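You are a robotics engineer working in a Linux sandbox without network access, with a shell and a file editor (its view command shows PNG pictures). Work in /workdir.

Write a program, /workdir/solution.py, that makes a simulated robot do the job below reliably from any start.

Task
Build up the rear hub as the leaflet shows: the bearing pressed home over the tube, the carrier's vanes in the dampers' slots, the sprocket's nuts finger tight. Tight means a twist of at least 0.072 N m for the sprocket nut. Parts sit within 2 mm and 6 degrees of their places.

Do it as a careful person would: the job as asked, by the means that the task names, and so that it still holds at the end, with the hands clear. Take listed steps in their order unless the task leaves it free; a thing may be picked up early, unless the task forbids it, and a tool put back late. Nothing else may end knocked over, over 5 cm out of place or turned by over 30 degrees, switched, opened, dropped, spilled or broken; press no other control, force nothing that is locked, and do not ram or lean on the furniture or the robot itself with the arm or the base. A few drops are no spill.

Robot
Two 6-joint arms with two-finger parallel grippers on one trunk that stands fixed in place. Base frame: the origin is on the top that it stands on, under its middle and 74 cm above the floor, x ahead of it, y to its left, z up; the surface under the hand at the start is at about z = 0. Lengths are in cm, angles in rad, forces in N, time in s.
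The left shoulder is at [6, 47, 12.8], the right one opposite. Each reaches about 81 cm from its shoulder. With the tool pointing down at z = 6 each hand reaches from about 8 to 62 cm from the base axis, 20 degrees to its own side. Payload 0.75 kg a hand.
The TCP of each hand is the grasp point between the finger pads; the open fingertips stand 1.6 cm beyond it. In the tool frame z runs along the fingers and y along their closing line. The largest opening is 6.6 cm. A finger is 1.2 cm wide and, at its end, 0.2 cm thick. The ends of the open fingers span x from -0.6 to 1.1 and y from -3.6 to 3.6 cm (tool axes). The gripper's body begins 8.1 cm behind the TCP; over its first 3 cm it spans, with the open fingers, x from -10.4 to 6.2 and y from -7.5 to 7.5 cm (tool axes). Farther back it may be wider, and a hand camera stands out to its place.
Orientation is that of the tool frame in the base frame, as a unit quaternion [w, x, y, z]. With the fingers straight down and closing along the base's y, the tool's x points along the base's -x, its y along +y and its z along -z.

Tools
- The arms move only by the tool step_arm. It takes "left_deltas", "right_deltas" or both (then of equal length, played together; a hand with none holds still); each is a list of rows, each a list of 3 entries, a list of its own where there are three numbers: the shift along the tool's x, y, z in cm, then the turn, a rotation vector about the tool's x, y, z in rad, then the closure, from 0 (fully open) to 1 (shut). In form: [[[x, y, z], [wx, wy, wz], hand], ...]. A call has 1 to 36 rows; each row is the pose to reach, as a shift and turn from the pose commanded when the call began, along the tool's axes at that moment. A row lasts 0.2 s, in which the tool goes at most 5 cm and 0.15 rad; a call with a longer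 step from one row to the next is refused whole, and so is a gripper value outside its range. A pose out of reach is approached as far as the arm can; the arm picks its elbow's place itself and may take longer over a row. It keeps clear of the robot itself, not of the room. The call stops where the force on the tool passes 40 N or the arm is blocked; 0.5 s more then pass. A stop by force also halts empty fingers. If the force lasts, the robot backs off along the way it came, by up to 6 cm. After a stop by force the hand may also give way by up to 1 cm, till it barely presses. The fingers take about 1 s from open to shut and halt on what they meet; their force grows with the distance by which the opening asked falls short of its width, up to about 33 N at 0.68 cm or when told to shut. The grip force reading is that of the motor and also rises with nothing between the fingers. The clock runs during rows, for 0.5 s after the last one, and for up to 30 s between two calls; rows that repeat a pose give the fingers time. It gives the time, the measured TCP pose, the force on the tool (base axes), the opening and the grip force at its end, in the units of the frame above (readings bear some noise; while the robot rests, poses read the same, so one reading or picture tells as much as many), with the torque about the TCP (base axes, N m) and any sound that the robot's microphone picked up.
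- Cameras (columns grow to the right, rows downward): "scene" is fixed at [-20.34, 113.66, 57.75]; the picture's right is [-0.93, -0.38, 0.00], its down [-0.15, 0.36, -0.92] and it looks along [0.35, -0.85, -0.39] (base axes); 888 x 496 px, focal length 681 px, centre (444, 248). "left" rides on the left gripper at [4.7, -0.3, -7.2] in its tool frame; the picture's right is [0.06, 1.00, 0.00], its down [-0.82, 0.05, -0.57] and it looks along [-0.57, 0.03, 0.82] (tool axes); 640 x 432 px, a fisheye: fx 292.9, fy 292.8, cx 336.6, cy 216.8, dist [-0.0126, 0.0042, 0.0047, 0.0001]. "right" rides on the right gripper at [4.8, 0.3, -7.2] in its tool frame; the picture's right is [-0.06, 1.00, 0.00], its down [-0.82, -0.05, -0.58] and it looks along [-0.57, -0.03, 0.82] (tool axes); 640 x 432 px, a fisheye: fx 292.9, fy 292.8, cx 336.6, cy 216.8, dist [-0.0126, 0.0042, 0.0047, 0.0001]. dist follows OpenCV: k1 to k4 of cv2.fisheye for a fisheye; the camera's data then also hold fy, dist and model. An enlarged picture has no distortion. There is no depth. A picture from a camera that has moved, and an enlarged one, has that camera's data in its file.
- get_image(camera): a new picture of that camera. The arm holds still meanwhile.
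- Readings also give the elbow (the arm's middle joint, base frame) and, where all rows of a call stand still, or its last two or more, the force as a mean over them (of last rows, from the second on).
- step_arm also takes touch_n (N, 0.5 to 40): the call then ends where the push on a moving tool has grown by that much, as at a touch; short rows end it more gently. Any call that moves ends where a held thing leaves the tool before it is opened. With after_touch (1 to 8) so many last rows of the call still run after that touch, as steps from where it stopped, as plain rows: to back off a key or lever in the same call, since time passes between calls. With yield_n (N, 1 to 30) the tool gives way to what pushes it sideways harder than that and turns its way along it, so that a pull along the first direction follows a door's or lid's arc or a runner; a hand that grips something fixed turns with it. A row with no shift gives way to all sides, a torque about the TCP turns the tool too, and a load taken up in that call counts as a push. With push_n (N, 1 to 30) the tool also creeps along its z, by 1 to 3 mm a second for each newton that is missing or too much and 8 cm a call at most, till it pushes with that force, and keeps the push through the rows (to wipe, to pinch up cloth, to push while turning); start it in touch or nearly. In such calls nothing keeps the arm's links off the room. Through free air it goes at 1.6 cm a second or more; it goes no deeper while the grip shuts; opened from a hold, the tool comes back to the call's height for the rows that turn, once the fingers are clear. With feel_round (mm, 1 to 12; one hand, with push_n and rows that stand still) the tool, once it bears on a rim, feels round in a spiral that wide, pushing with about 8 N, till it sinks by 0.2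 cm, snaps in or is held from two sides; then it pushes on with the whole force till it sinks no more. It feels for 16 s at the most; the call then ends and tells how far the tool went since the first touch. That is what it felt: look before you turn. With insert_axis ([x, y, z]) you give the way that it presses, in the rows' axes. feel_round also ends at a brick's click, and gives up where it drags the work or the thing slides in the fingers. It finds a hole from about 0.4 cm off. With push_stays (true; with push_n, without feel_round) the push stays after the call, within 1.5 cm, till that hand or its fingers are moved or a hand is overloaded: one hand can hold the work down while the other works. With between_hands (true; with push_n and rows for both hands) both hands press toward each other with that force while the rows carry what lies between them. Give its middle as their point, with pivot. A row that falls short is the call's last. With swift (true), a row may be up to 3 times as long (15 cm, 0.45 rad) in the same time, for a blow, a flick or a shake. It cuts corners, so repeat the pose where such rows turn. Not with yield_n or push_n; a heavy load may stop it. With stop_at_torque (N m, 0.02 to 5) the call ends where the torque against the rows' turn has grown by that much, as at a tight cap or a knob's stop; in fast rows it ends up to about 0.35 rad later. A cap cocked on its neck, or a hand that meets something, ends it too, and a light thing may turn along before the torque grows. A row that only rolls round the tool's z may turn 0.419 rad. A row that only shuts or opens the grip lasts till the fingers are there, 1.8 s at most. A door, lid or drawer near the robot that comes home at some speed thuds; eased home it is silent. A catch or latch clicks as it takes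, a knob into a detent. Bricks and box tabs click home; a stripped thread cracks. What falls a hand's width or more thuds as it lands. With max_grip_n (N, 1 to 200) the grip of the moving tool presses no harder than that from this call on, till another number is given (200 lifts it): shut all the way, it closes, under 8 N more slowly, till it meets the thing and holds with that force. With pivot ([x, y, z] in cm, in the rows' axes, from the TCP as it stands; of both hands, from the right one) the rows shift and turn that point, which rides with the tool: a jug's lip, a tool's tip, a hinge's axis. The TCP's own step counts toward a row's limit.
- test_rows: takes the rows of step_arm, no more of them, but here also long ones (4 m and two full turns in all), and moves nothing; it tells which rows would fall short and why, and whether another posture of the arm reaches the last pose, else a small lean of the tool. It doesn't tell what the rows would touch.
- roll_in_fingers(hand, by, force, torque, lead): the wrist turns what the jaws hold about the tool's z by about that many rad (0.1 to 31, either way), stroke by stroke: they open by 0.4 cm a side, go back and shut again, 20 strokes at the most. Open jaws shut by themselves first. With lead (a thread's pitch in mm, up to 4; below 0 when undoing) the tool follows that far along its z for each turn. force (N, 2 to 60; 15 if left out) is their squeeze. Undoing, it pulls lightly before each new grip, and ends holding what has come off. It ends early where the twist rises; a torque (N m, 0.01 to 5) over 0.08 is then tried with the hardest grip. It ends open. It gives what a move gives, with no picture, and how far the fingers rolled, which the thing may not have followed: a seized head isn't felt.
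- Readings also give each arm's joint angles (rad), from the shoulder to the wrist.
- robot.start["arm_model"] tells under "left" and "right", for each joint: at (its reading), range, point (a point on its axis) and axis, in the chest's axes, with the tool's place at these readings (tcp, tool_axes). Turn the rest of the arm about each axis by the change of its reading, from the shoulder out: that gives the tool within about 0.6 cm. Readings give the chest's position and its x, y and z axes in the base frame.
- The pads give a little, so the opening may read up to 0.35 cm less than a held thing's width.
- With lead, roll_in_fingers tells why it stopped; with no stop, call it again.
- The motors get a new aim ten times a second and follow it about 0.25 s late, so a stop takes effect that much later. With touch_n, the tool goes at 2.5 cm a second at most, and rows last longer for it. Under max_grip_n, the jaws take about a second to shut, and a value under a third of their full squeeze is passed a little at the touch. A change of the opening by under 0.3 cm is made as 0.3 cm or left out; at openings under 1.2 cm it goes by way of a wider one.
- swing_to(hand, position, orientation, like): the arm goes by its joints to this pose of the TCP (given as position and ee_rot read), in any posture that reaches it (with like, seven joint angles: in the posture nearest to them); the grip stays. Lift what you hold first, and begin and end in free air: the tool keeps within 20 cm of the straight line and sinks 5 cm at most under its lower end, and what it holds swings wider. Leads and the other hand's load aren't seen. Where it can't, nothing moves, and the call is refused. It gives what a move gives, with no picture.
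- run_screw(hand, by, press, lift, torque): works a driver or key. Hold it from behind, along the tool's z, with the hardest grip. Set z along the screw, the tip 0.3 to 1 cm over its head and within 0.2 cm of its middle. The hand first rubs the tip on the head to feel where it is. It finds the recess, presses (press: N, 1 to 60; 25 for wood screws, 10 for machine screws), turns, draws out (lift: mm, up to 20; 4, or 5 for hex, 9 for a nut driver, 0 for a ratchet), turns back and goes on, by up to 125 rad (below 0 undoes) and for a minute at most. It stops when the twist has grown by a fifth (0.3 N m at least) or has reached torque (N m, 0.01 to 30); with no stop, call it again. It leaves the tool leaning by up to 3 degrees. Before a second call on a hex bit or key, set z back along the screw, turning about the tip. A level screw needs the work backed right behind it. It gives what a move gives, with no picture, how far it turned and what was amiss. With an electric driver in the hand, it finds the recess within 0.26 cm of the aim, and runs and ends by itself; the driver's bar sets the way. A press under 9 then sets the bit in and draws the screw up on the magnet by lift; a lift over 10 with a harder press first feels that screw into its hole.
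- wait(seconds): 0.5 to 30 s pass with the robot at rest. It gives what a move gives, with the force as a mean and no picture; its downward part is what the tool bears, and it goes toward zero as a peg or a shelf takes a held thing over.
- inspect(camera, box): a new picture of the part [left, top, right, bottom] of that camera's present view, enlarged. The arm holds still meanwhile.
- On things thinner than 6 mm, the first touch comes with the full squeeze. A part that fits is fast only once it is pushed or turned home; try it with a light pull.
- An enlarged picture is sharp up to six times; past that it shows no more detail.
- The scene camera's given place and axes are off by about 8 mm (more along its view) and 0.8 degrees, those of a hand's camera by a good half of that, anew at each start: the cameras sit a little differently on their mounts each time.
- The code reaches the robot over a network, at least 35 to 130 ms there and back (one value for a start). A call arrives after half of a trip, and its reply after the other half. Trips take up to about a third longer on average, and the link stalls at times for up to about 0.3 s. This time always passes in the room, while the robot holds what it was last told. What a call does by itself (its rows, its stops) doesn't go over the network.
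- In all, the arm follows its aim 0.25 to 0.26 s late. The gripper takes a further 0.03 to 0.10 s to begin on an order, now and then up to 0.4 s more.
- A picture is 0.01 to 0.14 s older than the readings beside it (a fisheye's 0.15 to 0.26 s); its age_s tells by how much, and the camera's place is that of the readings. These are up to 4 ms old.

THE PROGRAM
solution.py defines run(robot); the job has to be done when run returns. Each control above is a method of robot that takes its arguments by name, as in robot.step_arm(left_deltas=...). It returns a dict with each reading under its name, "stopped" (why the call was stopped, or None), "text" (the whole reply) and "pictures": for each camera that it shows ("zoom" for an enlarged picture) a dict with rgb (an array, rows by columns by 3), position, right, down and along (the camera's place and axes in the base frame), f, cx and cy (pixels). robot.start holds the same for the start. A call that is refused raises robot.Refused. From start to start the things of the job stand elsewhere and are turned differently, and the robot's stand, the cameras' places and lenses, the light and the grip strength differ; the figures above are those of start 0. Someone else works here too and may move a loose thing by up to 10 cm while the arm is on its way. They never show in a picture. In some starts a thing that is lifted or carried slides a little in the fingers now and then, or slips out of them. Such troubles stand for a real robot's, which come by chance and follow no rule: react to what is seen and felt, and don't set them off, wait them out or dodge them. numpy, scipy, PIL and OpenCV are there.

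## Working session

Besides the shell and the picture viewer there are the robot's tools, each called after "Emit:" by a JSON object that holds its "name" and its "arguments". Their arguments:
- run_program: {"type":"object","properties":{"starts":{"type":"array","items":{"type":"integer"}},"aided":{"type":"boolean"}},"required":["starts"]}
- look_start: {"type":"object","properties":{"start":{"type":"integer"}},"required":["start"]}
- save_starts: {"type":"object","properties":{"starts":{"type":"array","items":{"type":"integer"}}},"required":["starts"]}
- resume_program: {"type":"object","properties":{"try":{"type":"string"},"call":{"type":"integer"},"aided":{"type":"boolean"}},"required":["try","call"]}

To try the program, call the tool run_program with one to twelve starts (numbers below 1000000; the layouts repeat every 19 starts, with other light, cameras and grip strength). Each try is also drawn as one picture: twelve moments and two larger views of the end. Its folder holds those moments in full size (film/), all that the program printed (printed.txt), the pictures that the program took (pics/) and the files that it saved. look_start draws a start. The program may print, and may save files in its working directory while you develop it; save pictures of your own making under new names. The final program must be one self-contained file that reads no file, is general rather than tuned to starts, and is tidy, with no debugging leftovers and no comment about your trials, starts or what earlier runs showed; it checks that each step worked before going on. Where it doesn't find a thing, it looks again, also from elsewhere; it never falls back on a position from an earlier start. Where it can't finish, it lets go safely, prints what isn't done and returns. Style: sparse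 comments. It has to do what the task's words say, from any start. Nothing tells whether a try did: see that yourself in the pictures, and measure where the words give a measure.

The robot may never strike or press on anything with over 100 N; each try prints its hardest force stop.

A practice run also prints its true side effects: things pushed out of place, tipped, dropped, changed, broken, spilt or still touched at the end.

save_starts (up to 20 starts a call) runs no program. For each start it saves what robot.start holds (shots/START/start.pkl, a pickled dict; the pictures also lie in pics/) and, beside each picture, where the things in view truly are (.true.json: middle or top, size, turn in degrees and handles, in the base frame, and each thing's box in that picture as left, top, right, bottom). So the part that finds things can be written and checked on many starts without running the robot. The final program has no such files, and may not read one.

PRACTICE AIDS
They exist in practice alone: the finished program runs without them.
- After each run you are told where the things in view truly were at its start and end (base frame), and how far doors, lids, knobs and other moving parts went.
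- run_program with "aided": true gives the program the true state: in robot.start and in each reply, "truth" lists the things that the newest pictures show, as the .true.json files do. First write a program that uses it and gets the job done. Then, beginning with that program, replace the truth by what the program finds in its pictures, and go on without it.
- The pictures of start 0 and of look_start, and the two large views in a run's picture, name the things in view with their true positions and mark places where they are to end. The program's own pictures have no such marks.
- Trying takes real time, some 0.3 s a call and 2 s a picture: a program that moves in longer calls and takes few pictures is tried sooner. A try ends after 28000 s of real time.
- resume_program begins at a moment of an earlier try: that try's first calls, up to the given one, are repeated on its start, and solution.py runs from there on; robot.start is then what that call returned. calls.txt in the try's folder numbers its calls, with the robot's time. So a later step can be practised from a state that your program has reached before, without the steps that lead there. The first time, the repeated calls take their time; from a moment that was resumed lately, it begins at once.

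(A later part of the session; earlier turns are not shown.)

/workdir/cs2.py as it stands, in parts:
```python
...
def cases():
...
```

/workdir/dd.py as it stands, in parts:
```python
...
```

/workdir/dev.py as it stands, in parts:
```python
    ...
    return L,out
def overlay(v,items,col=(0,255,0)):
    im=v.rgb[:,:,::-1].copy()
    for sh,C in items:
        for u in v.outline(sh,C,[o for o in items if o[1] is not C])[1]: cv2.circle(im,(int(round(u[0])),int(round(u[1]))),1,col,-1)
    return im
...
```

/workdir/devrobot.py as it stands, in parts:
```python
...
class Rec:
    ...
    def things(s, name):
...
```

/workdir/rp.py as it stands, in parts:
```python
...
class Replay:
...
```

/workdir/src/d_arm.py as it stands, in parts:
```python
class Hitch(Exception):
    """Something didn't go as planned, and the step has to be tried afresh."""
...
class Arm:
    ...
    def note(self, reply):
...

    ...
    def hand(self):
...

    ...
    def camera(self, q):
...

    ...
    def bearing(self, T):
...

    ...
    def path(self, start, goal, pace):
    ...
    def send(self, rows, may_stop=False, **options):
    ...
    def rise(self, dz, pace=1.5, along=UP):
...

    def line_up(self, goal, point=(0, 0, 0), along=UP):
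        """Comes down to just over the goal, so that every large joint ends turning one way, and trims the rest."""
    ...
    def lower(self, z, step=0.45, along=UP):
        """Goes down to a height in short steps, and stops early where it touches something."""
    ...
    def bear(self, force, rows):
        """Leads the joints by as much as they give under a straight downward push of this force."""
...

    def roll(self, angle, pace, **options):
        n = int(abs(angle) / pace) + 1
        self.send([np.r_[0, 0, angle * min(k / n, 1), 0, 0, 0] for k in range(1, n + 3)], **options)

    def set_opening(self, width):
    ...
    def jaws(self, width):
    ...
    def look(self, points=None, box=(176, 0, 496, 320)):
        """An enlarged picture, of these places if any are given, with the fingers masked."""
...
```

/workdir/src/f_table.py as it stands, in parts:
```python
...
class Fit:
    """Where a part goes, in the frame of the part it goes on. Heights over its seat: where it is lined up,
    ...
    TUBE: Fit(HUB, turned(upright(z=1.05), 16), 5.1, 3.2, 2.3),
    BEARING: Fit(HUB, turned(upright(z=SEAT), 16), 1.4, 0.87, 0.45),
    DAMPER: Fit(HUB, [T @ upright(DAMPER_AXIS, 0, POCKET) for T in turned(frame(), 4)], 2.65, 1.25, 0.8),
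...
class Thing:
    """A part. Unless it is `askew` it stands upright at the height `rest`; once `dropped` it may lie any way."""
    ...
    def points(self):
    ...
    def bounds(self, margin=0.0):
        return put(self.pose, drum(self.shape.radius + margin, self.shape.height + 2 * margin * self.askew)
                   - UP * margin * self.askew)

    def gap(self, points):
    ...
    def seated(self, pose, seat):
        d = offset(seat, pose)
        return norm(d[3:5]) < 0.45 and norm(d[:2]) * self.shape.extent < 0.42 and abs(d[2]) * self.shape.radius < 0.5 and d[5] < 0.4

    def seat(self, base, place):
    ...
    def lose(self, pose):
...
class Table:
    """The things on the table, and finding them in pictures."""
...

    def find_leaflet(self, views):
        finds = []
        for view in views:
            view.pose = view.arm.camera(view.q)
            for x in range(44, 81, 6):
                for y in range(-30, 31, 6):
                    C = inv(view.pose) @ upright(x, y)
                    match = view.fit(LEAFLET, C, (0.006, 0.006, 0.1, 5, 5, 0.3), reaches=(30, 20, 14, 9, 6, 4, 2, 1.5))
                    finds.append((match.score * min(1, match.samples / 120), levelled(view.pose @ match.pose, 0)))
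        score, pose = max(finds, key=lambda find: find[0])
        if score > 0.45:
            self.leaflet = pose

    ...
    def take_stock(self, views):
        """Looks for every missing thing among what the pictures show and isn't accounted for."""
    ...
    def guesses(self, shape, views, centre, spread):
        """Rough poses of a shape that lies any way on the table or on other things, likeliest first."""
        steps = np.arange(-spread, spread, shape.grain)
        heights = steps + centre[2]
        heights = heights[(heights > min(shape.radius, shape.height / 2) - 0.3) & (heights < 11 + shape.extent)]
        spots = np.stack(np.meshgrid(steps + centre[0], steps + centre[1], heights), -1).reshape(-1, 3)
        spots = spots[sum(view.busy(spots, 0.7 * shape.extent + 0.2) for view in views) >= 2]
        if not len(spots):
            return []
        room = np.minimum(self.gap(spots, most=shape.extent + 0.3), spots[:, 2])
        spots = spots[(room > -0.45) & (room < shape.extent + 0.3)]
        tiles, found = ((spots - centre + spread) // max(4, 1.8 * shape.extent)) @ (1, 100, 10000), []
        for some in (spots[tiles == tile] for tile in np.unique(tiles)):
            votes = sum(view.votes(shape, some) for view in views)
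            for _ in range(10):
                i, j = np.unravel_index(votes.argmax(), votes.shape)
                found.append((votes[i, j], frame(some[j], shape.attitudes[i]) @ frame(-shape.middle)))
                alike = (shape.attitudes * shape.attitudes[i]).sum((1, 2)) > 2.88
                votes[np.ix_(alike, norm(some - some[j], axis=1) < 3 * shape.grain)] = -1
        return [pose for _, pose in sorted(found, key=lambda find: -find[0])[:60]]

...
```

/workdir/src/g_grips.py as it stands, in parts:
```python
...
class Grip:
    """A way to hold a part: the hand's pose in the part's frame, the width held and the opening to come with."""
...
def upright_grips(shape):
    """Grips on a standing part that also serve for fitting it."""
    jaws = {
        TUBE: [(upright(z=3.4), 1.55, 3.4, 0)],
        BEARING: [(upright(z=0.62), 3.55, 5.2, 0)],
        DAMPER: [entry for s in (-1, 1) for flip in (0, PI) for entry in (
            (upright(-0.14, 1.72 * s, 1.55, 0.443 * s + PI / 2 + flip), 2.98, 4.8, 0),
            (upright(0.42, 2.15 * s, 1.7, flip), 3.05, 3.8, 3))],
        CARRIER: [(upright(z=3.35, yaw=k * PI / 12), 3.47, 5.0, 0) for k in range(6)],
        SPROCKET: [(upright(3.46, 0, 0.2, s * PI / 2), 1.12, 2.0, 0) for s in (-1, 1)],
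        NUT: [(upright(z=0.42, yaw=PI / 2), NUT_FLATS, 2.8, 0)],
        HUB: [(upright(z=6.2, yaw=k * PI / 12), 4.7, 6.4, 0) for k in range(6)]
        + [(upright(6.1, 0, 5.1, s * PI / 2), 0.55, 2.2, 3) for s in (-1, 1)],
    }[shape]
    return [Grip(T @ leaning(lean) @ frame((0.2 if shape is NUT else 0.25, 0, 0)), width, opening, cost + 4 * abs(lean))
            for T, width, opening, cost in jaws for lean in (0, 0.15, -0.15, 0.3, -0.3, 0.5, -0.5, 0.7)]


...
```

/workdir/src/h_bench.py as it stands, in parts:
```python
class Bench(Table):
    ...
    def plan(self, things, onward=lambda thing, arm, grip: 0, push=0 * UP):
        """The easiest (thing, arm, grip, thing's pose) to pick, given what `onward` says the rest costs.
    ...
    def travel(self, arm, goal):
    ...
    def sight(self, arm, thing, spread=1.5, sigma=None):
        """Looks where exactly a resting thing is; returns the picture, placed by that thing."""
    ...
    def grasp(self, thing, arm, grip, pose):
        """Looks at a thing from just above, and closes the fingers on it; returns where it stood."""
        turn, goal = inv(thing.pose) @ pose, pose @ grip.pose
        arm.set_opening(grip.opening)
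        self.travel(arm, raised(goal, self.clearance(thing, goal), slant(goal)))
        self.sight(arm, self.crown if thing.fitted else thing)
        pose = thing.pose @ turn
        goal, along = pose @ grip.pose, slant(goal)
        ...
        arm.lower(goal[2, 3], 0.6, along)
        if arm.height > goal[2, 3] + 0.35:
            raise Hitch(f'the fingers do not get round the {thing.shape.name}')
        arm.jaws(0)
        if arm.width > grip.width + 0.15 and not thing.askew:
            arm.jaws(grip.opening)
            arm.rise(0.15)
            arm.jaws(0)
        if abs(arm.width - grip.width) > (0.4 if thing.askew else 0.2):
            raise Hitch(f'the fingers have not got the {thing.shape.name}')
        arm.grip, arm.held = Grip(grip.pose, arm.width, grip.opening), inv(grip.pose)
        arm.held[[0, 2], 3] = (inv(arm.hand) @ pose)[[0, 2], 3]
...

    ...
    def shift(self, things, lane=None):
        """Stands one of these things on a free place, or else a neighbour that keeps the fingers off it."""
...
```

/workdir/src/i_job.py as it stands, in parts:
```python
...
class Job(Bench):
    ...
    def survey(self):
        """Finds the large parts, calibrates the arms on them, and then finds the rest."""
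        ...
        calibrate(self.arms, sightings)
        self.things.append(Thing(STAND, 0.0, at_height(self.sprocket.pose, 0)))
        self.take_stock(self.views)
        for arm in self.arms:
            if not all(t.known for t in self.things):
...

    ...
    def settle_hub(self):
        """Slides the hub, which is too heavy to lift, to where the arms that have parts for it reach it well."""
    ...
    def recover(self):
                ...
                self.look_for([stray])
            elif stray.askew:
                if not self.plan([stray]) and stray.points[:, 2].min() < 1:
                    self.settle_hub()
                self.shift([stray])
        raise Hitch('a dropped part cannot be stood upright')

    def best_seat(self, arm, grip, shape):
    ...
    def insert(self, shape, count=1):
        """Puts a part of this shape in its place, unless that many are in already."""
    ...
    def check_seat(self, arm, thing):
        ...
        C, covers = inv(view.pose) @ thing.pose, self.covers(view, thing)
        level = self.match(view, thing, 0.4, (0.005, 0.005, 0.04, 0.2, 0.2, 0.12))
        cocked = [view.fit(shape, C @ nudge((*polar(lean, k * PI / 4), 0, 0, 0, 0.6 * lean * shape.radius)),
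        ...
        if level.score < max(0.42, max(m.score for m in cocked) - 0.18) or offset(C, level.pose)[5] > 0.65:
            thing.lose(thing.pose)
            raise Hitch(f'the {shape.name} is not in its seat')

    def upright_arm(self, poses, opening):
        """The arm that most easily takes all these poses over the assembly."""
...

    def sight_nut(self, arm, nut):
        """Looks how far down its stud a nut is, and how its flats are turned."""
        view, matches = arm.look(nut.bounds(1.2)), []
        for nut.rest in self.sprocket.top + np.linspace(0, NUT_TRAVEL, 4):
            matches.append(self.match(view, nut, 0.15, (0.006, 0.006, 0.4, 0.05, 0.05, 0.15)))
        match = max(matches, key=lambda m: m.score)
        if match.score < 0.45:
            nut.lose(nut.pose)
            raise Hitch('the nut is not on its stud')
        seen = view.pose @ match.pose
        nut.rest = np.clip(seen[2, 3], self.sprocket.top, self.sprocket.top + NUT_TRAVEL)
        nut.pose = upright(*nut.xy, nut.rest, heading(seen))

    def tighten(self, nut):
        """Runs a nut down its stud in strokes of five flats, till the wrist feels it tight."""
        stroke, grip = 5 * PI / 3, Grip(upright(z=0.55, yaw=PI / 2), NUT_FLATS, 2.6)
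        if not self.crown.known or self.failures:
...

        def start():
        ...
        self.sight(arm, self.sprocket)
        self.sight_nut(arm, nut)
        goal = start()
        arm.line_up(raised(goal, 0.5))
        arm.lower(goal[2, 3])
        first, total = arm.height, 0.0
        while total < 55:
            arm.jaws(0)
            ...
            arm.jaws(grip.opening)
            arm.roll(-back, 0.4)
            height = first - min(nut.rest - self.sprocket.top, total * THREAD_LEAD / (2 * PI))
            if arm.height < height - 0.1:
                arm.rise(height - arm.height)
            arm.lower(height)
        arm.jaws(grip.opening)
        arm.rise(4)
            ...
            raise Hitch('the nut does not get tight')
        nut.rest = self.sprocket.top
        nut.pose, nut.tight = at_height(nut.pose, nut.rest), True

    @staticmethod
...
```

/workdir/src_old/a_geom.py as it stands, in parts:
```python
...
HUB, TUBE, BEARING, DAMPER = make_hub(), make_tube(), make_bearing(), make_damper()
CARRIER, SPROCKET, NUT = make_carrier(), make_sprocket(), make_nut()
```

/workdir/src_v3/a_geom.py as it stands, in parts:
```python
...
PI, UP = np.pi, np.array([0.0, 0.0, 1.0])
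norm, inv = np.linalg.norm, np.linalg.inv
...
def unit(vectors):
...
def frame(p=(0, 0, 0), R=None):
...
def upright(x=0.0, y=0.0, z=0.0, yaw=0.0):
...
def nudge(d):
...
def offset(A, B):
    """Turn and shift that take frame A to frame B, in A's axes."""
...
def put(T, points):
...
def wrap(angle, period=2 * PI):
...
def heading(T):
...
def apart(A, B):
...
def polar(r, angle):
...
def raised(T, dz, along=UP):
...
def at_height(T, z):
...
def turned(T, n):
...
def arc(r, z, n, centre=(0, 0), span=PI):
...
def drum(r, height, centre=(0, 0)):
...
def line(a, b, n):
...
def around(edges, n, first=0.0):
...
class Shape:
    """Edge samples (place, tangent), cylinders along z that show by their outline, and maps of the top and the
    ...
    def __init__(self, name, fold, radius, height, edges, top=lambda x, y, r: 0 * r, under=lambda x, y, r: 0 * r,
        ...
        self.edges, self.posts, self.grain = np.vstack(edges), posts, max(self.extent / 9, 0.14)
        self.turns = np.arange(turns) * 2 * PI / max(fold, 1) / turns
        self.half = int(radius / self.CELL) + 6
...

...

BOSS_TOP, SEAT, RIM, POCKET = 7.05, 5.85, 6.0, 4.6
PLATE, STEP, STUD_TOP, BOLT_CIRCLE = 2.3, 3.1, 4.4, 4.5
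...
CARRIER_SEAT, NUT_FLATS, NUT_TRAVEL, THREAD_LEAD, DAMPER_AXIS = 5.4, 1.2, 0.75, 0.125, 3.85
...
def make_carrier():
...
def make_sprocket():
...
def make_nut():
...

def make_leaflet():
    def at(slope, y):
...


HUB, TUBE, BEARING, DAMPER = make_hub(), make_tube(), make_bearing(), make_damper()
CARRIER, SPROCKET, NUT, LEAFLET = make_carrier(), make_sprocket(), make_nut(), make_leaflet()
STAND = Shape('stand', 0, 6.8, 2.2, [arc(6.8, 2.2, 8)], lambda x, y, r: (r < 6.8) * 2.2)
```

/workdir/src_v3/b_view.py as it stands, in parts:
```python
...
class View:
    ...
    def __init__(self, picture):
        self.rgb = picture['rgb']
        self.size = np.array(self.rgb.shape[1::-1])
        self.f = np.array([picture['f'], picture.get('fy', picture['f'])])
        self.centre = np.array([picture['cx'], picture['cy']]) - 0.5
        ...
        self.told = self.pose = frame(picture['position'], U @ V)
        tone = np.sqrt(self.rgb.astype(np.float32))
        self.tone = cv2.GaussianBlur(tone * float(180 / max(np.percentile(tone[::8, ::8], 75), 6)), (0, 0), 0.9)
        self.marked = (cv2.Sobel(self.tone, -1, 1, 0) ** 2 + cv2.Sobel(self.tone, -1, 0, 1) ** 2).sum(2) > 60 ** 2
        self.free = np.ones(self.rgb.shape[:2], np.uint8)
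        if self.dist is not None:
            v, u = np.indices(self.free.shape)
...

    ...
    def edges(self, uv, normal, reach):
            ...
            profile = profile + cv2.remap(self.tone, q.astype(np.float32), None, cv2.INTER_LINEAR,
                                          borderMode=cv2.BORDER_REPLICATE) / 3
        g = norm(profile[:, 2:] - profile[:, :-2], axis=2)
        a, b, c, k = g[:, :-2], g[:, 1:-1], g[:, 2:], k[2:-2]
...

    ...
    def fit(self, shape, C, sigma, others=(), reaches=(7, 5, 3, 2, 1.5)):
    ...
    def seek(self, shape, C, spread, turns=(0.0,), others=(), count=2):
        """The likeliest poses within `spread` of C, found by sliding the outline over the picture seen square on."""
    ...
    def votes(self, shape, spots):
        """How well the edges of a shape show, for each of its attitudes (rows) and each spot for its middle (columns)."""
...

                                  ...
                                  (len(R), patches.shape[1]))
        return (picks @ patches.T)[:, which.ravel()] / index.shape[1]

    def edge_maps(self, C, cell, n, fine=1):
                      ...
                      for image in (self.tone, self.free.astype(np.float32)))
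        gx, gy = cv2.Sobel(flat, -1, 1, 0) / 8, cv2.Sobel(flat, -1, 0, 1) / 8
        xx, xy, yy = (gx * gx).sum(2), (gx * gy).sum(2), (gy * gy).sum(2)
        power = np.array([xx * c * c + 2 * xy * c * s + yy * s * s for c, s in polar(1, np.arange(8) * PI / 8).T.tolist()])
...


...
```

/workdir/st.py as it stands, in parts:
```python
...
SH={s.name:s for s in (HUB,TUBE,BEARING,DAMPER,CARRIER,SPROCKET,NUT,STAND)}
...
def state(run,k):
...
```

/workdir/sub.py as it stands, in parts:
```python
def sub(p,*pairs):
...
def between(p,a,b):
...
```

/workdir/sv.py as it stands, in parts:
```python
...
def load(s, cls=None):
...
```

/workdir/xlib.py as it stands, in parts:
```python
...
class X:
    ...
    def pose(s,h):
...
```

View /tmp/m.png

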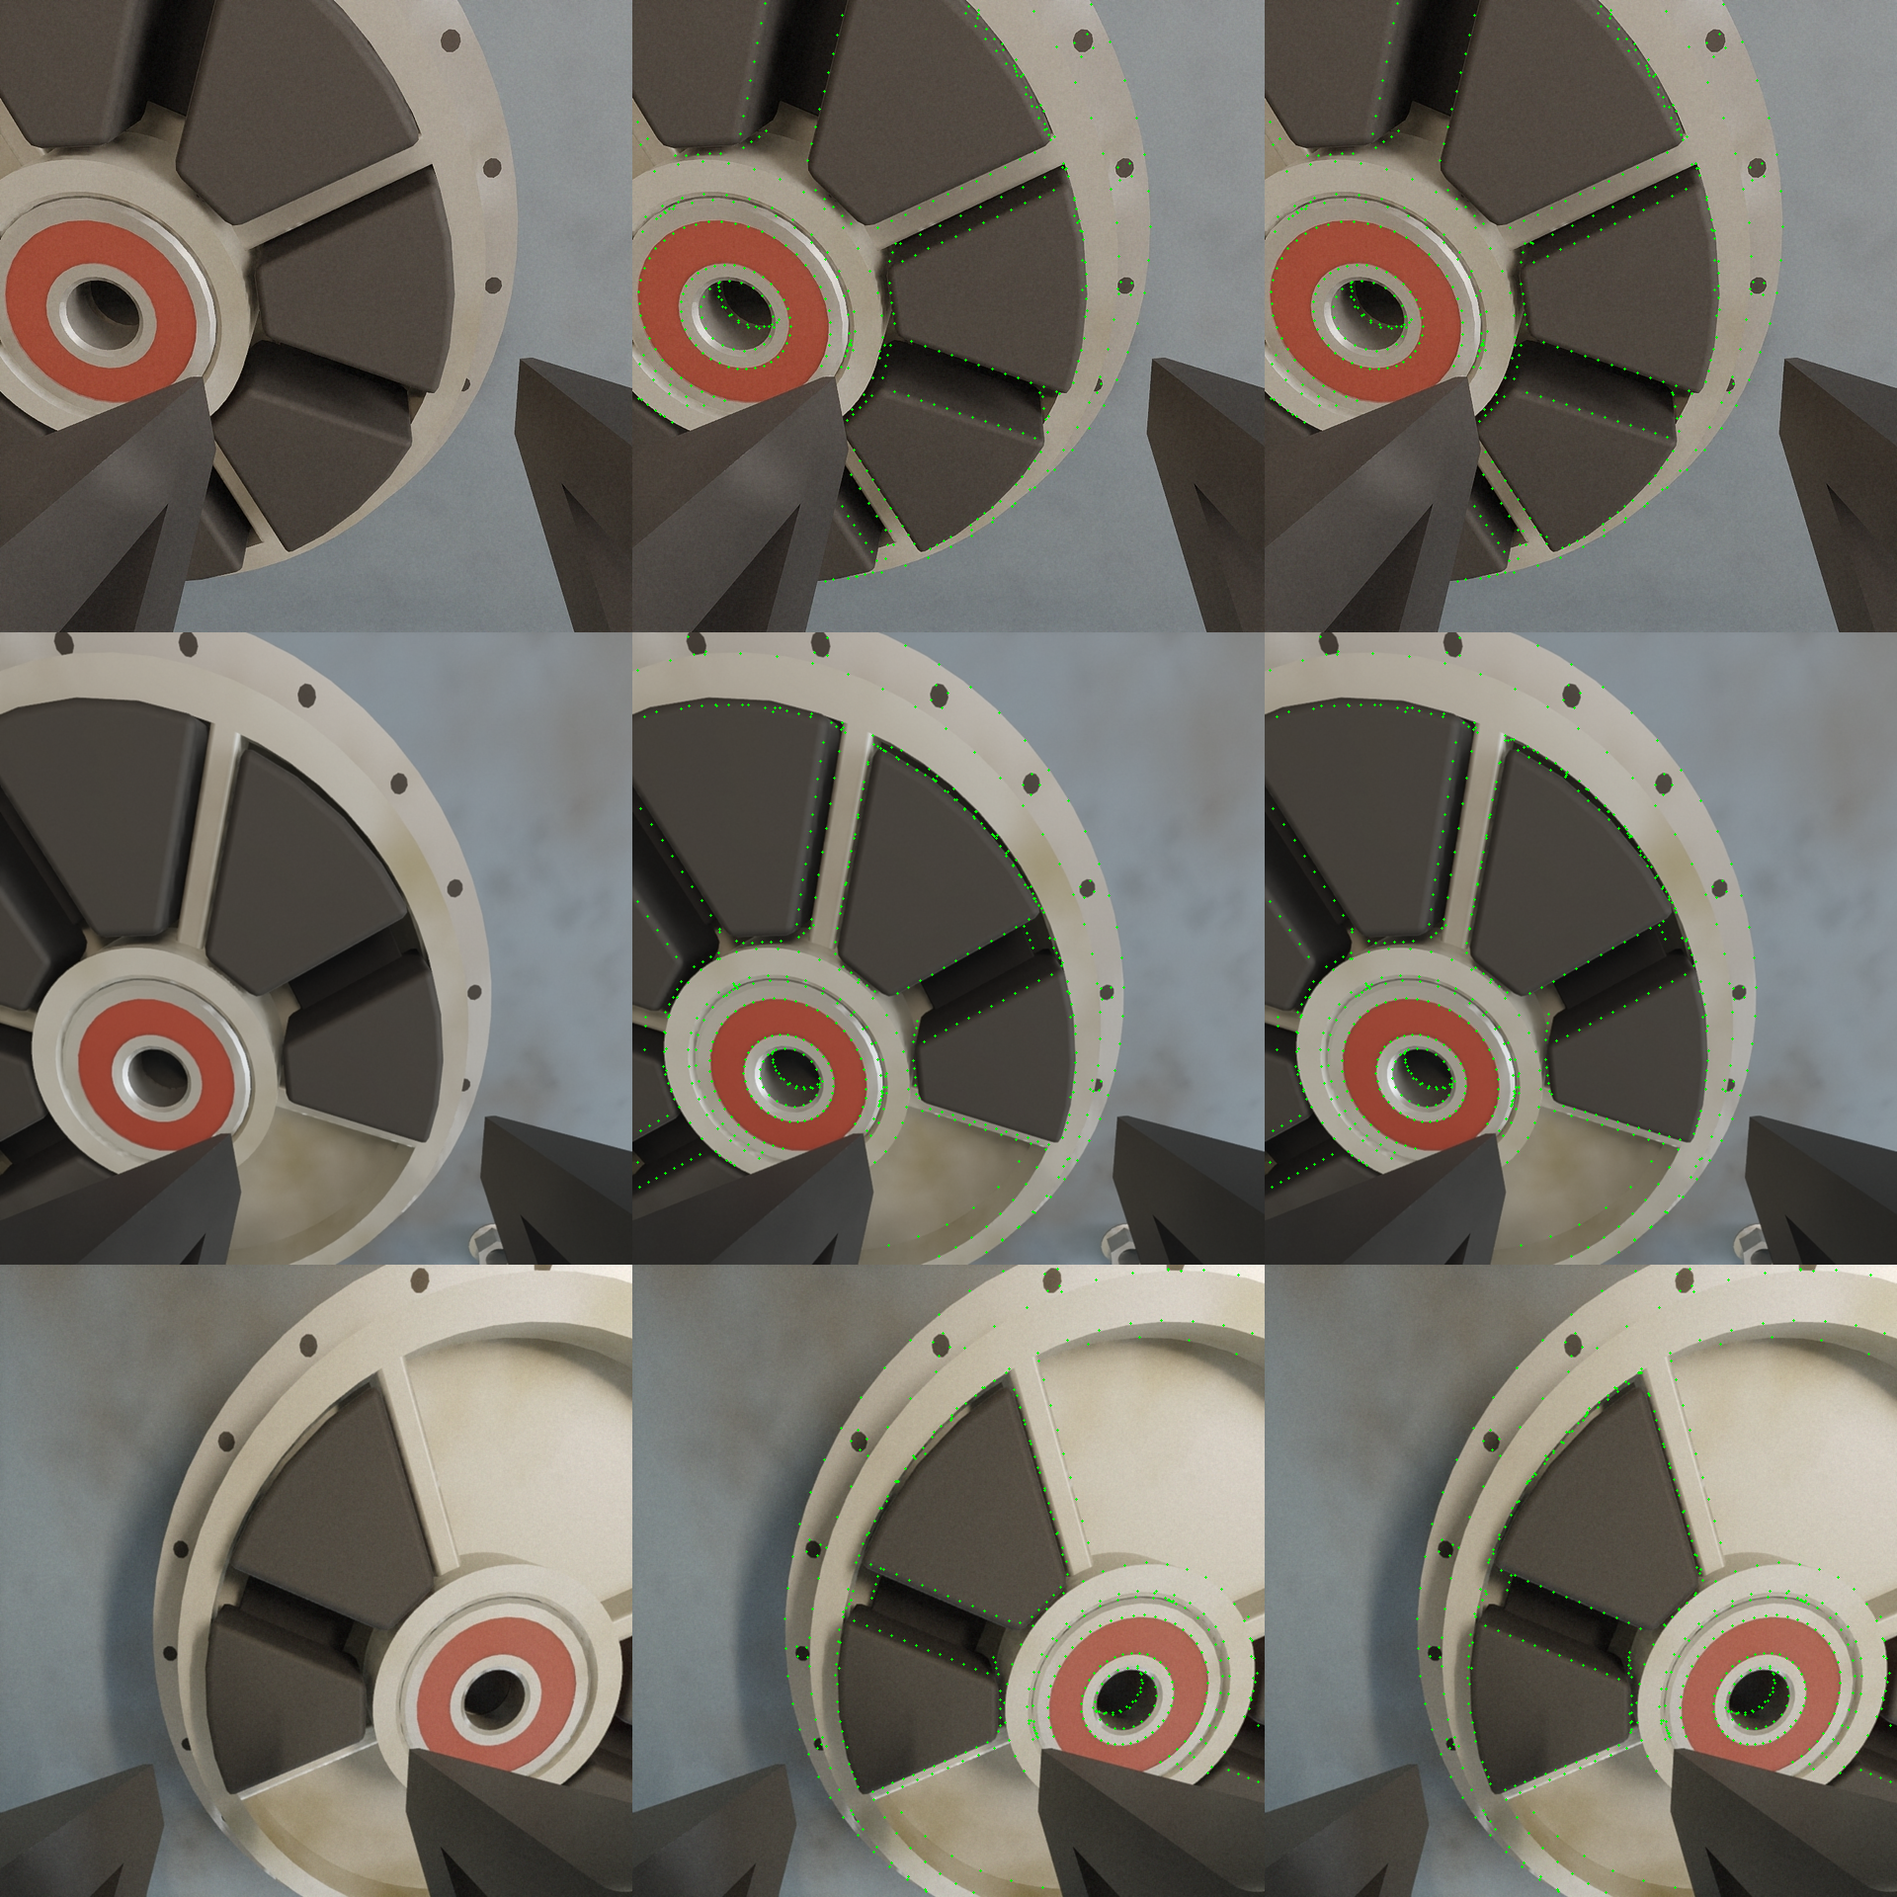

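```bash
cd /workdir && cat > /tmp/nl.py <<'E'
import sys; sys.path.insert(0,'/workdir')
from st import *
def show(run,k,a,b,side):
    job=state(run,k); arm=job.arms[side=='right']; L=pickle.load(open('runs/%s/log.pkl'%run,'rb'))
    prev=None
    for i in range(a,b):
        n,kw,r=L[i]
        if n!='step_arm': continue
        arm.note(r); rows=kw[side+'_deltas']; last=rows[-1]
        print(i,len(rows),np.round(last[0],2),np.round(last[1],3),'%.2f'%last[2],'| hand',arm.hand[:3,3].round(2),'dq',(1000*(arm.q-prev))[:5].round(1) if prev is not None else '','q5 %.2f w %.2f'%(arm.q[5],arm.width),r[side+'_contact_force'],(r.get('stopped') or '')[:40])
        prev=arm.q
show('034_start246',10,430,448,'right'); print(); show('034_start239',10,568,590,'left')
E
python3 /tmp/nl.py
```

```text
430 2 [-0.05  0.13  0.  ] [-0.006 -0.004 -0.   ] 0.61 | hand [21.75  2.9   9.91] dq  q5 -2.13 w 2.62 [0.1, 1.5, 1.3] 
431 2 [ 0.1  -0.09  0.  ] [ 0.006  0.004 -0.   ] 0.61 | hand [21.75  2.88  9.89] dq [-0.4  2.  -2.9  1.   3.5] q5 -2.13 w 2.62 [0.3, 1.2, 0.6] 
432 2 [-0.01 -0.    0.29] [ 0. -0. -0.] 0.61 | hand [21.84  2.88  9.76] dq [-2.  -0.5  5.2  0.8 -6.6] q5 -2.13 w 2.62 [0.1, 1.3, 1.6] 
433 2 [-0.01 -0.    0.16] [ 0. -0. -0.] 0.61 | hand [21.86  2.92  9.73] dq [ 0.2 -0.3  1.6 -1.  -3.9] q5 -2.13 w 2.62 [0.7, 0.6, 1.2] 
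434 2 [-0.   -0.    0.13] [ 0. -0. -0.] 0.61 | hand [21.89  2.94  9.69] dq [ 0.1 -1.1  3.3 -1.  -4.9] q5 -2.13 w 2.62 [0.7, 0.9, 1.5] 
435 2 [-0.   -0.    0.09] [ 0. -0. -0.] 0.61 | hand [21.87  3.01  9.58] dq [ 0.7  3.1 -1.8 -0.  -1.3] q5 -2.13 w 2.62 [0.4, 0.4, 1.0] 
436 1 [0. 0. 0.] [0. 0. 0.] 1.00 | hand [21.87  2.96  9.48] dq [-1.  -1.   5.1  1.8 -3.3] q5 -2.13 w 1.21 [-0.7, 1.3, 5.0] 
437 25 [0. 0. 0.] [0.    0.    4.977] 1.00 | hand [21.73  3.01  9.37] dq [ 2.4 -0.2  3.9  1.1 -4.3] q5 2.84 w 1.21 [-0.2, 0.6, 5.5] 
438 1 [0. 0. 0.] [0. 0. 0.] 0.61 | hand [21.74  3.03  9.18] dq [ 0.3  0.2  6.  -1.  -7.9] q5 2.84 w 2.60 [0.1, 1.1, 0.5] 
439 16 [0. 0. 0.] [ 0.     0.    -5.236] 0.61 | hand [21.85  2.86  9.24] dq [-1.9 -1.4  0.5 -2.6  5.7] q5 -2.38 w 2.60 [-0.7, -1.2, -0.2] 
440 2 [ 0.21 -0.16 -0.69] [0.007 0.008 0.001] 0.61 | hand [21.86  2.93  9.42] dq [-0.2  0.7 -7.3  1.1  4.7] q5 -2.39 w 2.60 [-0.6, -2.3, -1.3] 
441 1 [0. 0. 0.] [0. 0. 0.] 1.00 | hand [21.88  2.93  9.43] dq [ 0.7  0.9 -1.8 -2.8  1.7] q5 -2.39 w 1.21 [-0.9, -0.8, 0.0] 
442 26 [0. 0. 0.] [0.    0.    5.236] 1.00 | hand [21.78  3.01  9.38] dq [-1.   5.5 -8.2  8.1  6.1] q5 2.84 w 1.21 [0.4, 0.7, 0.4] 
443 1 [0. 0. 0.] [0. 0. 0.] 0.61 | hand [21.88  3.05  9.46] dq [ 0.3  2.8 -7.5 -4.5  4.9] q5 2.85 w 2.60 [-1.1, -3.0, -0.2] 
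444 16 [0. 0. 0.] [ 0.     0.    -5.236] 0.61 | hand [21.92  3.12  9.56] dq [-0.  -0.6 -2.3 -0.8 -1.3] q5 -2.38 w 2.60 [-0.4, 1.7, 0.4] 
445 2 [-0.21  0.16  0.63] [-0.008 -0.008 -0.001] 0.61 | hand [21.85  2.87  8.82] dq [ -0.3  -1.8  27.9   0.2 -19. ] q5 -2.39 w 2.60 [0.4, 1.4, 0.0] 
446 1 [0. 0. 0.] [0. 0. 0.] 1.00 | hand [21.77  2.83  8.84] dq [ 0.4  0.6 -1.7  2.4  5. ] q5 -2.39 w 1.58 [-1.3, -1.0, 0.6] 
447 1 [0. 0. 0.] [0. 0. 0.] 0.61 | hand [21.83  2.82  8.81] dq [ 0.6  0.5  0.2 -4.5 -1.1] q5 -2.39 w 2.57 [1.3, 3.0, 1.0] 

568 2 [ 0.04 -0.05  0.02] [0.003 0.001 0.   ] 0.61 | hand [17.94 -3.26  9.77] dq  q5 -1.81 w 2.60 [0.6, -1.2, 0.8] 
569 2 [ 0.    0.13 -0.  ] [-0.006 -0.001 -0.   ] 0.61 | hand [17.89 -3.19  9.58] dq [-0.4  1.   4.8 -0.  -1.8] q5 -1.81 w 2.60 [0.6, -1.9, 2.1] 
570 2 [ 0.03 -0.09  0.29] [0.004 0.001 0.   ] 0.61 | hand [17.9  -3.24  9.45] dq [-0.2 -1.1  6.2  0.  -9.1] q5 -1.81 w 2.60 [-0.7, -1.7, 0.3] 
571 2 [ 0.01 -0.01  0.16] [-0.  0.  0.] 0.61 | hand [17.92 -3.33  9.4 ] dq [-0.   2.5 -2.4  0.  -2.1] q5 -1.81 w 2.60 [0.0, -0.9, 0.5] 
572 2 [ 0.   -0.    0.11] [-0.  0.  0.] 0.61 | hand [17.93 -3.33  9.31] dq [ 0.2  0.5  2.1  0.  -2.6] q5 -1.81 w 2.60 [0.2, -0.6, 1.7] 
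573 1 [0. 0. 0.] [0. 0. 0.] 1.00 | hand [17.91 -3.32  9.3 ] dq [-0.3 -0.5  1.3 -0.  -0.7] q5 -1.81 w 1.20 [-0.2, 1.6, 2.7] 
574 24 [0. 0. 0.] [0.    0.    4.657] 1.00 | hand [18.06 -3.36  9.19] dq [ 2.4  1.4  1.1  0.7 -5.2] q5 2.85 w 1.20 [0.0, -2.5, 3.2] 
575 1 [0. 0. 0.] [0. 0. 0.] 0.61 | hand [18.03 -3.33  9.18] dq [-0.5 -1.5  3.   0.1 -1.5] q5 2.85 w 2.60 [0.2, -0.1, -0.2] 
576 16 [0. 0. 0.] [ 0.     0.    -5.236] 0.61 | hand [17.89 -3.24  9.03] dq [-1.8  0.3  4.2 -1.3  0.9] q5 -2.38 w 2.60 [-0.1, 0.4, 0.7] 
577 2 [ 0.16 -0.18 -0.63] [ 0.008  0.008 -0.001] 0.61 | hand [17.9  -3.25  9.2 ] dq [-0.4  2.3 -9.5  1.2  9.9] q5 -2.39 w 2.60 [-0.8, 2.5, -0.5] 
578 1 [0. 0. 0.] [0. 0. 0.] 1.00 | hand [17.99 -3.26  9.31] dq [ 2.2 -1.4 -1.4 -1.3  0.2] q5 -2.38 w 1.20 [0.9, 2.5, -0.3] 
579 26 [0. 0. 0.] [0.    0.    5.235] 1.00 | hand [17.99 -3.29  9.22] dq [ 0.2  5.5 -6.4 -0.5  5.2] q5 2.84 w 1.20 [-0.6, 1.8, 0.0] 
580 1 [0. 0. 0.] [0. 0. 0.] 0.61 | hand [18.   -3.36  9.28] dq [-0.9  1.3 -4.4  1.6  1.6] q5 2.85 w 2.60 [0.3, 3.0, -1.4] 
581 16 [0. 0. 0.] [ 0.     0.    -5.236] 0.61 | hand [17.91 -3.36  9.27] dq [-1.8 -1.2  2.4  0.2 -1.6] q5 -2.38 w 2.60 [-0.4, 2.3, -0.8] 
582 2 [-0.16  0.18  0.61] [-0.008 -0.008  0.001] 0.61 | hand [17.88 -3.21  8.75] dq [  0.7  -0.5  18.4  -1.1 -14.1] q5 -2.38 w 2.60 [1.1, -2.5, 0.5] 
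583 1 [0. 0. 0.] [0. 0. 0.] 1.00 | hand [18.03 -3.14  8.75] dq [ 1.4 -0.2  0.1  3.9  1.3] q5 -2.38 w 1.20 [0.5, -0.5, -0.8] 
584 26 [0. 0. 0.] [0.    0.    5.234] 1.00 | hand [17.95 -3.09  8.65] dq [-0.9  1.3  1.3 -0.5  1.6] q5 2.84 w 1.20 [-0.6, -0.4, -0.9] 
585 1 [0. 0. 0.] [0. 0. 0.] 0.61 | hand [17.96 -3.12  8.64] dq [-0.2 -1.2  2.3  0.3 -4.1] q5 2.85 w 2.60 [0.4, -1.2, 0.2] 
586 16 [0. 0. 0.] [ 0.     0.    -5.236] 0.61 | hand [17.82 -3.22  8.73] dq [-1.2  1.7 -5.8 -4.3  3.7] q5 -2.39 w 2.60 [-0.5, 1.4, 0.4] 
587 2 [ 0.15 -0.18 -0.73] [ 0.008  0.008 -0.001] 0.61 | hand [17.86 -3.27  9.07] dq [ -0.5  -0.  -11.3   2.5  10.1] q5 -2.39 w 2.60 [-0.1, 1.2, -1.1] 
588 1 [0. 0. 0.] [0. 0. 0.] 1.00 | hand [18.02 -3.34  9.42] dq [ 2.9 -1.5 -9.2 -0.7  6.3] q5 -2.38 w 0.00 [0.0, -1.3, 1.4] 
589 1 [0. 0. 0.] [0. 0. 0.] 0.85 | hand [18.02 -3.35  9.42] dq [-0.   0.4 -0.7 -0.   0.3] q5 -2.38 w 1.00 [0.3, -0.6, 1.5] 
```

```bash
cd /workdir && rm -rf src_v4 && cp -r src src_v4 && python3 - <<'E'
from sub import *
# memory
sub('src/b_view.py',
("""        self.rgb = picture['rgb']
        self.size = np.array(self.rgb.shape[1::-1])
""","""        self.size = np.array(picture['rgb'].shape[1::-1])
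"""),
("""        tone = np.sqrt(self.rgb.astype(np.float32))
        self.tone = cv2.GaussianBlur(tone * float(180 / max(np.percentile(tone[::8, ::8], 75), 6)), (0, 0), 0.9)
        self.marked = (cv2.Sobel(self.tone, -1, 1, 0) ** 2 + cv2.Sobel(self.tone, -1, 0, 1) ** 2).sum(2) > 60 ** 2
        self.free = np.ones(self.rgb.shape[:2], np.uint8)
""","""        tone = np.sqrt(picture['rgb'].astype(np.float32))
        tone = cv2.GaussianBlur(tone * float(180 / max(np.percentile(tone[::8, ::8], 75), 6)), (0, 0), 0.9)
        self.marked = (cv2.Sobel(tone, -1, 1, 0) ** 2 + cv2.Sobel(tone, -1, 0, 1) ** 2).sum(2) > 60 ** 2
        self.tone, self.free = (100 * tone).astype(np.uint16), np.ones(tone.shape[:2], np.uint8)
"""),
("""borderMode=cv2.BORDER_REPLICATE) / 3
""","""borderMode=cv2.BORDER_REPLICATE) / np.float32(300)
"""),
("""        gx, gy = cv2.Sobel(flat, -1, 1, 0) / 8, cv2.Sobel(flat, -1, 0, 1) / 8
""","""        gx, gy = cv2.Sobel(flat, cv2.CV_32F, 1, 0) / 800, cv2.Sobel(flat, cv2.CV_32F, 0, 1) / 800
"""),
("""        return (picks @ patches.T)[:, which.ravel()] / index.shape[1]
""","""        return (picks @ (100 * patches.T)).astype(np.int16)[:, which.ravel()]
"""))
sub('src/f_table.py',
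("""            votes = sum(view.votes(shape, some) for view in views)
""","""            votes = views[0].votes(shape, some)
            for view in views[1:]:
                votes += view.votes(shape, some)
"""),
("""BEARING: Fit(HUB, turned(upright(z=SEAT), 16), 1.4, 0.87, 0.45),""","""BEARING: Fit(HUB, turned(upright(z=SEAT), 16), 1.4, 1.08, 0.6),"""),
("""        return put(self.pose, drum(self.shape.radius + margin, self.shape.height + 2 * margin * self.askew)
                   - UP * margin * self.askew)
""","""        hull = drum(self.shape.radius + margin, self.shape.height + 2 * margin * self.askew) - UP * margin * self.askew
        hull[:, :2] = hull[:, :2].clip(-self.shape.box - margin, self.shape.box + margin)
        return put(self.pose, hull)
"""),
("""        d = offset(seat, pose)
        return norm(d[3:5]) < 0.45 and norm(d[:2]) * self.shape.extent < 0.42 and abs(d[2]) * self.shape.radius < 0.5 and d[5] < 0.4
""","""        d, extent = offset(seat, pose), self.shape.extent
        return (norm(d[3:5]) < 0.45 and d[5] < 0.6 and norm(d[:2]) < min(0.15, 0.6 / extent)
                and (abs(d[2]) * extent < 0.6 or not self.shape.fold))
"""),
("""    def find_leaflet(self, views):""","""    def find_stand(self, views):
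        \"\"\"Finds which way the stand's rails run, from what shows of it through the sprocket.\"\"\"
        def shows(pose):
            matches = [view.fit(STAND, C @ pose, (0.005,) * 3 + (0.15,) * 3, [(SPROCKET, C @ self.sprocket.pose)], (4, 3, 2))
                       for view in views for C in [inv(view.arm.camera(view.q))]]
            return sum(m.score * m.samples for m in matches)
        self.things.append(Thing(STAND, 0.0, max(turned(at_height(self.sprocket.pose, 0), 4)[:2], key=shows)))

    def find_leaflet(self, views):"""))
sub('src/g_grips.py',("BEARING: [(upright(z=0.62), 3.55, 5.2, 0)],","BEARING: [(upright(z=0.55), 3.55, 5.2, 0)],"))
sub('src/a_geom.py',
("""        self.turns = np.arange(turns)""","""        self.box = abs(self.edges[:, :2]).max(0)
        self.turns = np.arange(turns)"""),
("""def make_leaflet():""","""def make_stand():
    edges = [line((-5, y, z), (5, y, z), 16) for y in (2.9, 4.3) for z in (0, STAND_TOP)]
    edges += [line((x, 2.9, z), (x, 4.3, z), 3) for x in (-5, 5) for z in (0, STAND_TOP)]
    edges += [line((0.95, -2.9, 0.7), (0.95, 2.9, 0.7), 20)]

    def relief(x, y, r):
        return np.select([(abs(x) < 5) & (abs(abs(y) - 3.6) < 0.7), (abs(x) < 0.95) & (abs(y) < 3)], [STAND_TOP, 0.7], 0)
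    return Shape('stand', 2, 6.7, STAND_TOP, around(edges, 2), relief)


def make_leaflet():"""),
("""CARRIER, SPROCKET, NUT, LEAFLET = make_carrier(), make_sprocket(), make_nut(), make_leaflet()
STAND = Shape('stand', 0, 6.8, 2.2, [arc(6.8, 2.2, 8)], lambda x, y, r: (r < 6.8) * 2.2)
""","""CARRIER, SPROCKET, NUT = make_carrier(), make_sprocket(), make_nut()
STAND, LEAFLET = make_stand(), make_leaflet()
"""),
("BOSS_TOP, SEAT, RIM, POCKET = 7.05, 5.85, 6.0, 4.6","BOSS_TOP, SEAT, RIM, POCKET, STAND_TOP = 7.05, 5.85, 6.0, 4.6, 2.2"))
sub('src/d_arm.py',
("""    def roll(self, angle, pace, **options):
        n = int(abs(angle) / pace) + 1
        self.send([np.r_[0, 0, angle * min(k / n, 1), 0, 0, 0] for k in range(1, n + 3)], **options)
""","""    def roll(self, angle, pace, sink=0.0, **options):
        n = int(abs(angle) / pace) + 1
        self.send([np.r_[0, 0, angle, 0, 0, sink] * min(k / n, 1) for k in range(1, n + 3)], **options)
"""))
sub('src/h_bench.py',
("""        if arm.height > goal[2, 3] + 0.35:
            raise Hitch(f'the fingers do not get round the {thing.shape.name}')
        arm.jaws(0)
        if arm.width > grip.width + 0.15 and not thing.askew:
            arm.jaws(grip.opening)
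            arm.rise(0.15)
            arm.jaws(0)
        if abs(arm.width - grip.width) > (0.4 if thing.askew else 0.2):
            raise Hitch(f'the fingers have not got the {thing.shape.name}')
""","""        if arm.height < goal[2, 3] + 0.35:
            arm.jaws(0)
            if arm.width > grip.width + 0.15 and not thing.askew:
                arm.jaws(grip.opening)
                arm.rise(0.15)
                arm.jaws(0)
        if abs(arm.width - grip.width) > (0.4 if thing.askew else 0.2):
            grip.cost += 0.7
            if thing.askew:
                thing.lose(thing.pose)
            raise Hitch(f'the fingers have not got the {thing.shape.name}')
"""))
sub('src/i_job.py',
("""        self.things.append(Thing(STAND, 0.0, at_height(self.sprocket.pose, 0)))
        self.take_stock(self.views)
""","""        self.find_stand(self.views)
        self.take_stock(self.views)
        self.views, self.leaflet_views = [], []
"""),
("""            elif stray.askew:
                if not self.plan([stray]) and stray.points[:, 2].min() < 1:
                    self.settle_hub()
                self.shift([stray])
        raise Hitch('a dropped part cannot be stood upright')
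""","""            elif stray.shape is BEARING and apart(stray.pose, self.hub.pose) < 0.7 and self.failures < 4:
                self.press_peak(stray)
            elif self.plan([stray]):
                self.shift([stray])
            elif stray.points[:, 2].min() > 1:
                self.press_peak(stray)
            else:
                self.settle_hub()
                self.shift([stray])
        raise Hitch('a dropped part cannot be stood upright')

    def press_peak(self, thing):
        \"\"\"Presses a fingertip on the highest point of a part that lies cocked.\"\"\"
        def over(arm, dz):
            peak = thing.points[thing.points[:, 2].argmax()]
            peak[:2] += 0.2 * unit(thing.xy - peak[:2])
            return upright(*peak + dz * UP, arm.bearing(thing.pose)) @ frame((0.32, 0, 0))
        arm = self.upright_arm(lambda arm: [over(arm, 2)], 0.1)
        arm.set_opening(0.1)
        self.travel(arm, over(arm, 5.5))
        self.sight(arm, thing)
        goal = over(arm, 0.6)
        thing.lose(thing.pose)
        arm.line_up(goal)
        arm.lower(goal[2, 3] - 1.6)
        arm.bear(16, 3)
        arm.bear(0, 2)
        arm.rise(5)
"""),
(between('src/i_job.py',"        level = self.match(view, thing, 0.4","            thing.lose(thing.pose)\n            raise Hitch(f'the {shape.name} is not in its seat')"),
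"""        matches = [self.match(view, thing, 0.4, (0.005, 0.005, 0.04, 0.2, 0.2, 0.12))]
        matches += [view.fit(shape, C @ nudge((*polar(lean, k * PI / 4), 0, 0, 0, 0.6 * lean * shape.radius)),
                             (0.05, 0.05, 0.04, 0.25, 0.25, 0.25), covers, (12, 8, 5, 3, 2, 1.5))
                    for lean, ways in ((0, 1), (0.1, 8), (0.2, 8), (0.3, 8)) for k in range(ways)]
        best = max(matches, key=lambda m: m.score + 0.06 * thing.seated(m.pose, C))
        if best.score < 0.45 or not thing.seated(best.pose, C):
"""),
(between('src/i_job.py',"    def sight_nut(self","    def tighten("),
'''    def sight_nut(self, arm, nut):
        """Looks how a nut's flats are turned; returns how far it stands off the sprocket."""
        view, floor = arm.look(nut.bounds(1.2)), self.sprocket.pose[2, 3] + SPROCKET.height
        matches = []
        for nut.rest in floor + np.linspace(0, NUT_TRAVEL, 4):
            matches.append(self.match(view, nut, 0.15, (0.006, 0.006, 0.4, 0.05, 0.05, 0.15)))
        match = max(matches, key=lambda m: m.score)
        if match.score < 0.45:
            nut.lose(nut.pose)
            raise Hitch('the nut is not on its stud')
        seen = view.pose @ match.pose
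        gap = np.clip(seen[2, 3] - floor, 0, NUT_TRAVEL)
        nut.pose, nut.rest = upright(*nut.xy, floor + gap, heading(seen)), self.sprocket.top + gap
        return gap

'''),
("Grip(upright(z=0.55, yaw=PI / 2), NUT_FLATS, 2.6)","Grip(upright(z=0.52, yaw=PI / 2), NUT_FLATS, 2.6)"),
("""        self.sight_nut(arm, nut)
        goal = start()
        arm.line_up(raised(goal, 0.5))
        arm.lower(goal[2, 3])
        first, total = arm.height, 0.0
""","""        gap, goal, total = self.sight_nut(arm, nut), start(), 0.0
        arm.line_up(raised(goal, 0.5))
        arm.lower(goal[2, 3])
        arm.bear(0, 1)
"""),
("""            arm.roll(-back, 0.4)
            height = first - min(nut.rest - self.sprocket.top, total * THREAD_LEAD / (2 * PI))
            if arm.height < height - 0.1:
                arm.rise(height - arm.height)
            arm.lower(height)
""","""            height = goal[2, 3] - min(gap, (total + 2) * THREAD_LEAD / (2 * PI))
            arm.roll(-back, 0.4, sink=0.8 * (arm.height - height))
"""),
("""        nut.rest = self.sprocket.top
        nut.pose, nut.tight = at_height(nut.pose, nut.rest), True
""","""        nut.pose, nut.rest, nut.tight = raised(nut.pose, -gap), self.sprocket.top, True
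"""))
E
sed -i 's/^def overlay(v,items,col=(0,255,0)):/_vi=View.__init__\ndef _vi2(s,p): _vi(s,p); s.rgb=p["rgb"]\nif not os.environ.get("NORGB"): View.__init__=_vi2\n&/' dev.py
cat > /tmp/t1.py <<'E'
import sys; sys.path.insert(0,'/workdir')
from cs2 import *
bad=0
for d,v in cases():
    shape=SH[d['shape']]; C=inv(v.pose)@d['pose']; cov=d['cov']; th=Thing(shape); C0=inv(v.pose)@at_height(d['pose'],d['rest'])
    ms=[max((v.fit(shape,D,(0.005,0.005,0.04,0.2,0.2,0.12),cov) for D in [C0]+v.seek(shape,C0,0.4,np.arange(-2,3)*.3/shape.radius if shape.fold else (0.,),cov)),key=lambda m:m.score)]
    ms+=[v.fit(shape,C@nudge((*polar(lean,k*PI/4),0,0,0,0.6*lean*shape.radius)),(0.05,0.05,0.04,0.25,0.25,0.25),cov,(12,8,5,3,2,1.5)) for lean,w in ((0,1),(.1,8),(.2,8),(.3,8)) for k in range(w)]
    a=max([m.score for m in ms if th.seated(m.pose,C)],default=0); b=max([m.score for m in ms if not th.seated(m.pose,C)],default=0)
    if a<.55 or b>a-.05: print(d['run'][-3:],d['n'],d['shape'],d['ok'],'seated %.2f other %.2f'%(a,b))
E
python3 /tmp/t1.py
```

```text
238 174 bearing False seated 0.43 other 0.62
243 176 bearing False seated 0.23 other 0.76
```

```bash
cd /workdir && cat ev.py && cat > /tmp/t2.py <<'E'
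import sys,os,resource; sys.path.insert(0,'/workdir'); os.chdir('/workdir'); os.environ['NORGB']='1'
from rp import *
def fs(self,views):
    def shows(pose):
        ms=[view.fit(STAND,C@pose,(0.005,)*3+(0.15,)*3,[(SPROCKET,C@self.sprocket.pose)],(4,3,2)) for view in views for C in [inv(view.arm.camera(view.q))]]
        return sum(m.score*m.samples for m in ms)
    print([(round(np.degrees(wrap(heading(P),PI))),round(shows(P))) for P in turned(at_height(self.sprocket.pose,0),4)[:2]],end=' '); old(self,views)
old=Table.find_stand; Table.find_stand=fs
for r in sys.argv[1:]:
    R=Replay(r); job=Job(R)
    try: job.survey()
    except StopIteration as e: print(e,end=' ')
    print(r,R.n,[t.shape.name for t in job.things if not t.known],'peak',resource.getrusage(resource.RUSAGE_SELF).ru_maxrss//1024,flush=True)
E
(python3 /tmp/t2.py 034_start228 034_start234 034_start238 034_start239 034_start240 > /tmp/o1 2>&1 & python3 /tmp/t2.py 034_start241 034_start243 034_start244 034_start245 034_start246 > /tmp/o2 2>&1; wait); cat /tmp/o1 /tmp/o2
```

```text
from dd import *
import sys,time
exec(open('vt.py').read().split("def cases")[1].split("def aspects")[0].join(['def cases','']))
def table(e,extra):
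    tb=Table([]); tb.things=[]
    for nm,p,f in e['known']:
        t=Thing(SH[nm],p[2,3],p); t.fitted=f; tb.things.append(t)
    for s,p in extra: t=Thing(s,0,p); t.askew=True; tb.things.append(t)
    return tb
def run(i):
    n,k,s,e,tb,T,p=CASES[i]; V=[mkview(d) for d in e['views'][:3]]; t=time.time()
    R=[tb.identify(s,V,np.r_[p,4],12)]
    ok=[norm(put(P,s.middle)-put(T,s.middle))<0.5 and angle(s,P,T)<(0.6 if s is NUT else 0.2) for m,P in R]
    g=next((m for (m,P),o in zip(R,ok) if o),-9); b=next(((m,norm(put(P,s.middle)-put(T,s.middle)),np.degrees(angle(s,P,T))) for (m,P),o in zip(R,ok) if not o),(-9,0,0))
    far=next((m for m,P in R if norm(put(P,s.middle)-put(T,s.middle))>max(1,s.extent/2)),-9)
    return '%s %d:%d %s good %.2f x%d bad %.2f(%.1fcm %.0fdeg) far %.2f t%.0f %.0fs'%(s.name[:4],n,k,'OK ' if ok and ok[0] else 'BAD',g,sum(ok),*b,far,np.degrees(tilt(T)),time.time()-t)
if __name__=='__main__':
    import multiprocessing as mp
    CASES=list(cases(sys.argv[1:]))
    print('\n'.join(sorted(mp.Pool(2).map(run,range(len(CASES)),1))))
[(0, 312), (90, 122)] 034_start228 72 [] peak 241
[(0, 333), (-90, 140)] 034_start234 109 ['nut'] peak 265
[(0, 260), (-90, 120)] 034_start238 72 [] peak 265
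[(-90, 118), (0, 266)] 034_start239 72 [] peak 265
[(0, 288), (90, 102)] 034_start240 109 ['nut'] peak 265
[(0, 261), (-90, 121)] 034_start241 72 [] peak 237
[(0, 289), (-90, 116)] 034_start243 72 [] peak 242
[(89, 111), (-1, 284)] 034_start244 72 [] peak 247
[(1, 295), (-89, 142)] 034_start245 72 [] peak 255
[(89, 90), (-1, 226)] 034_start246 72 [] peak 257
```

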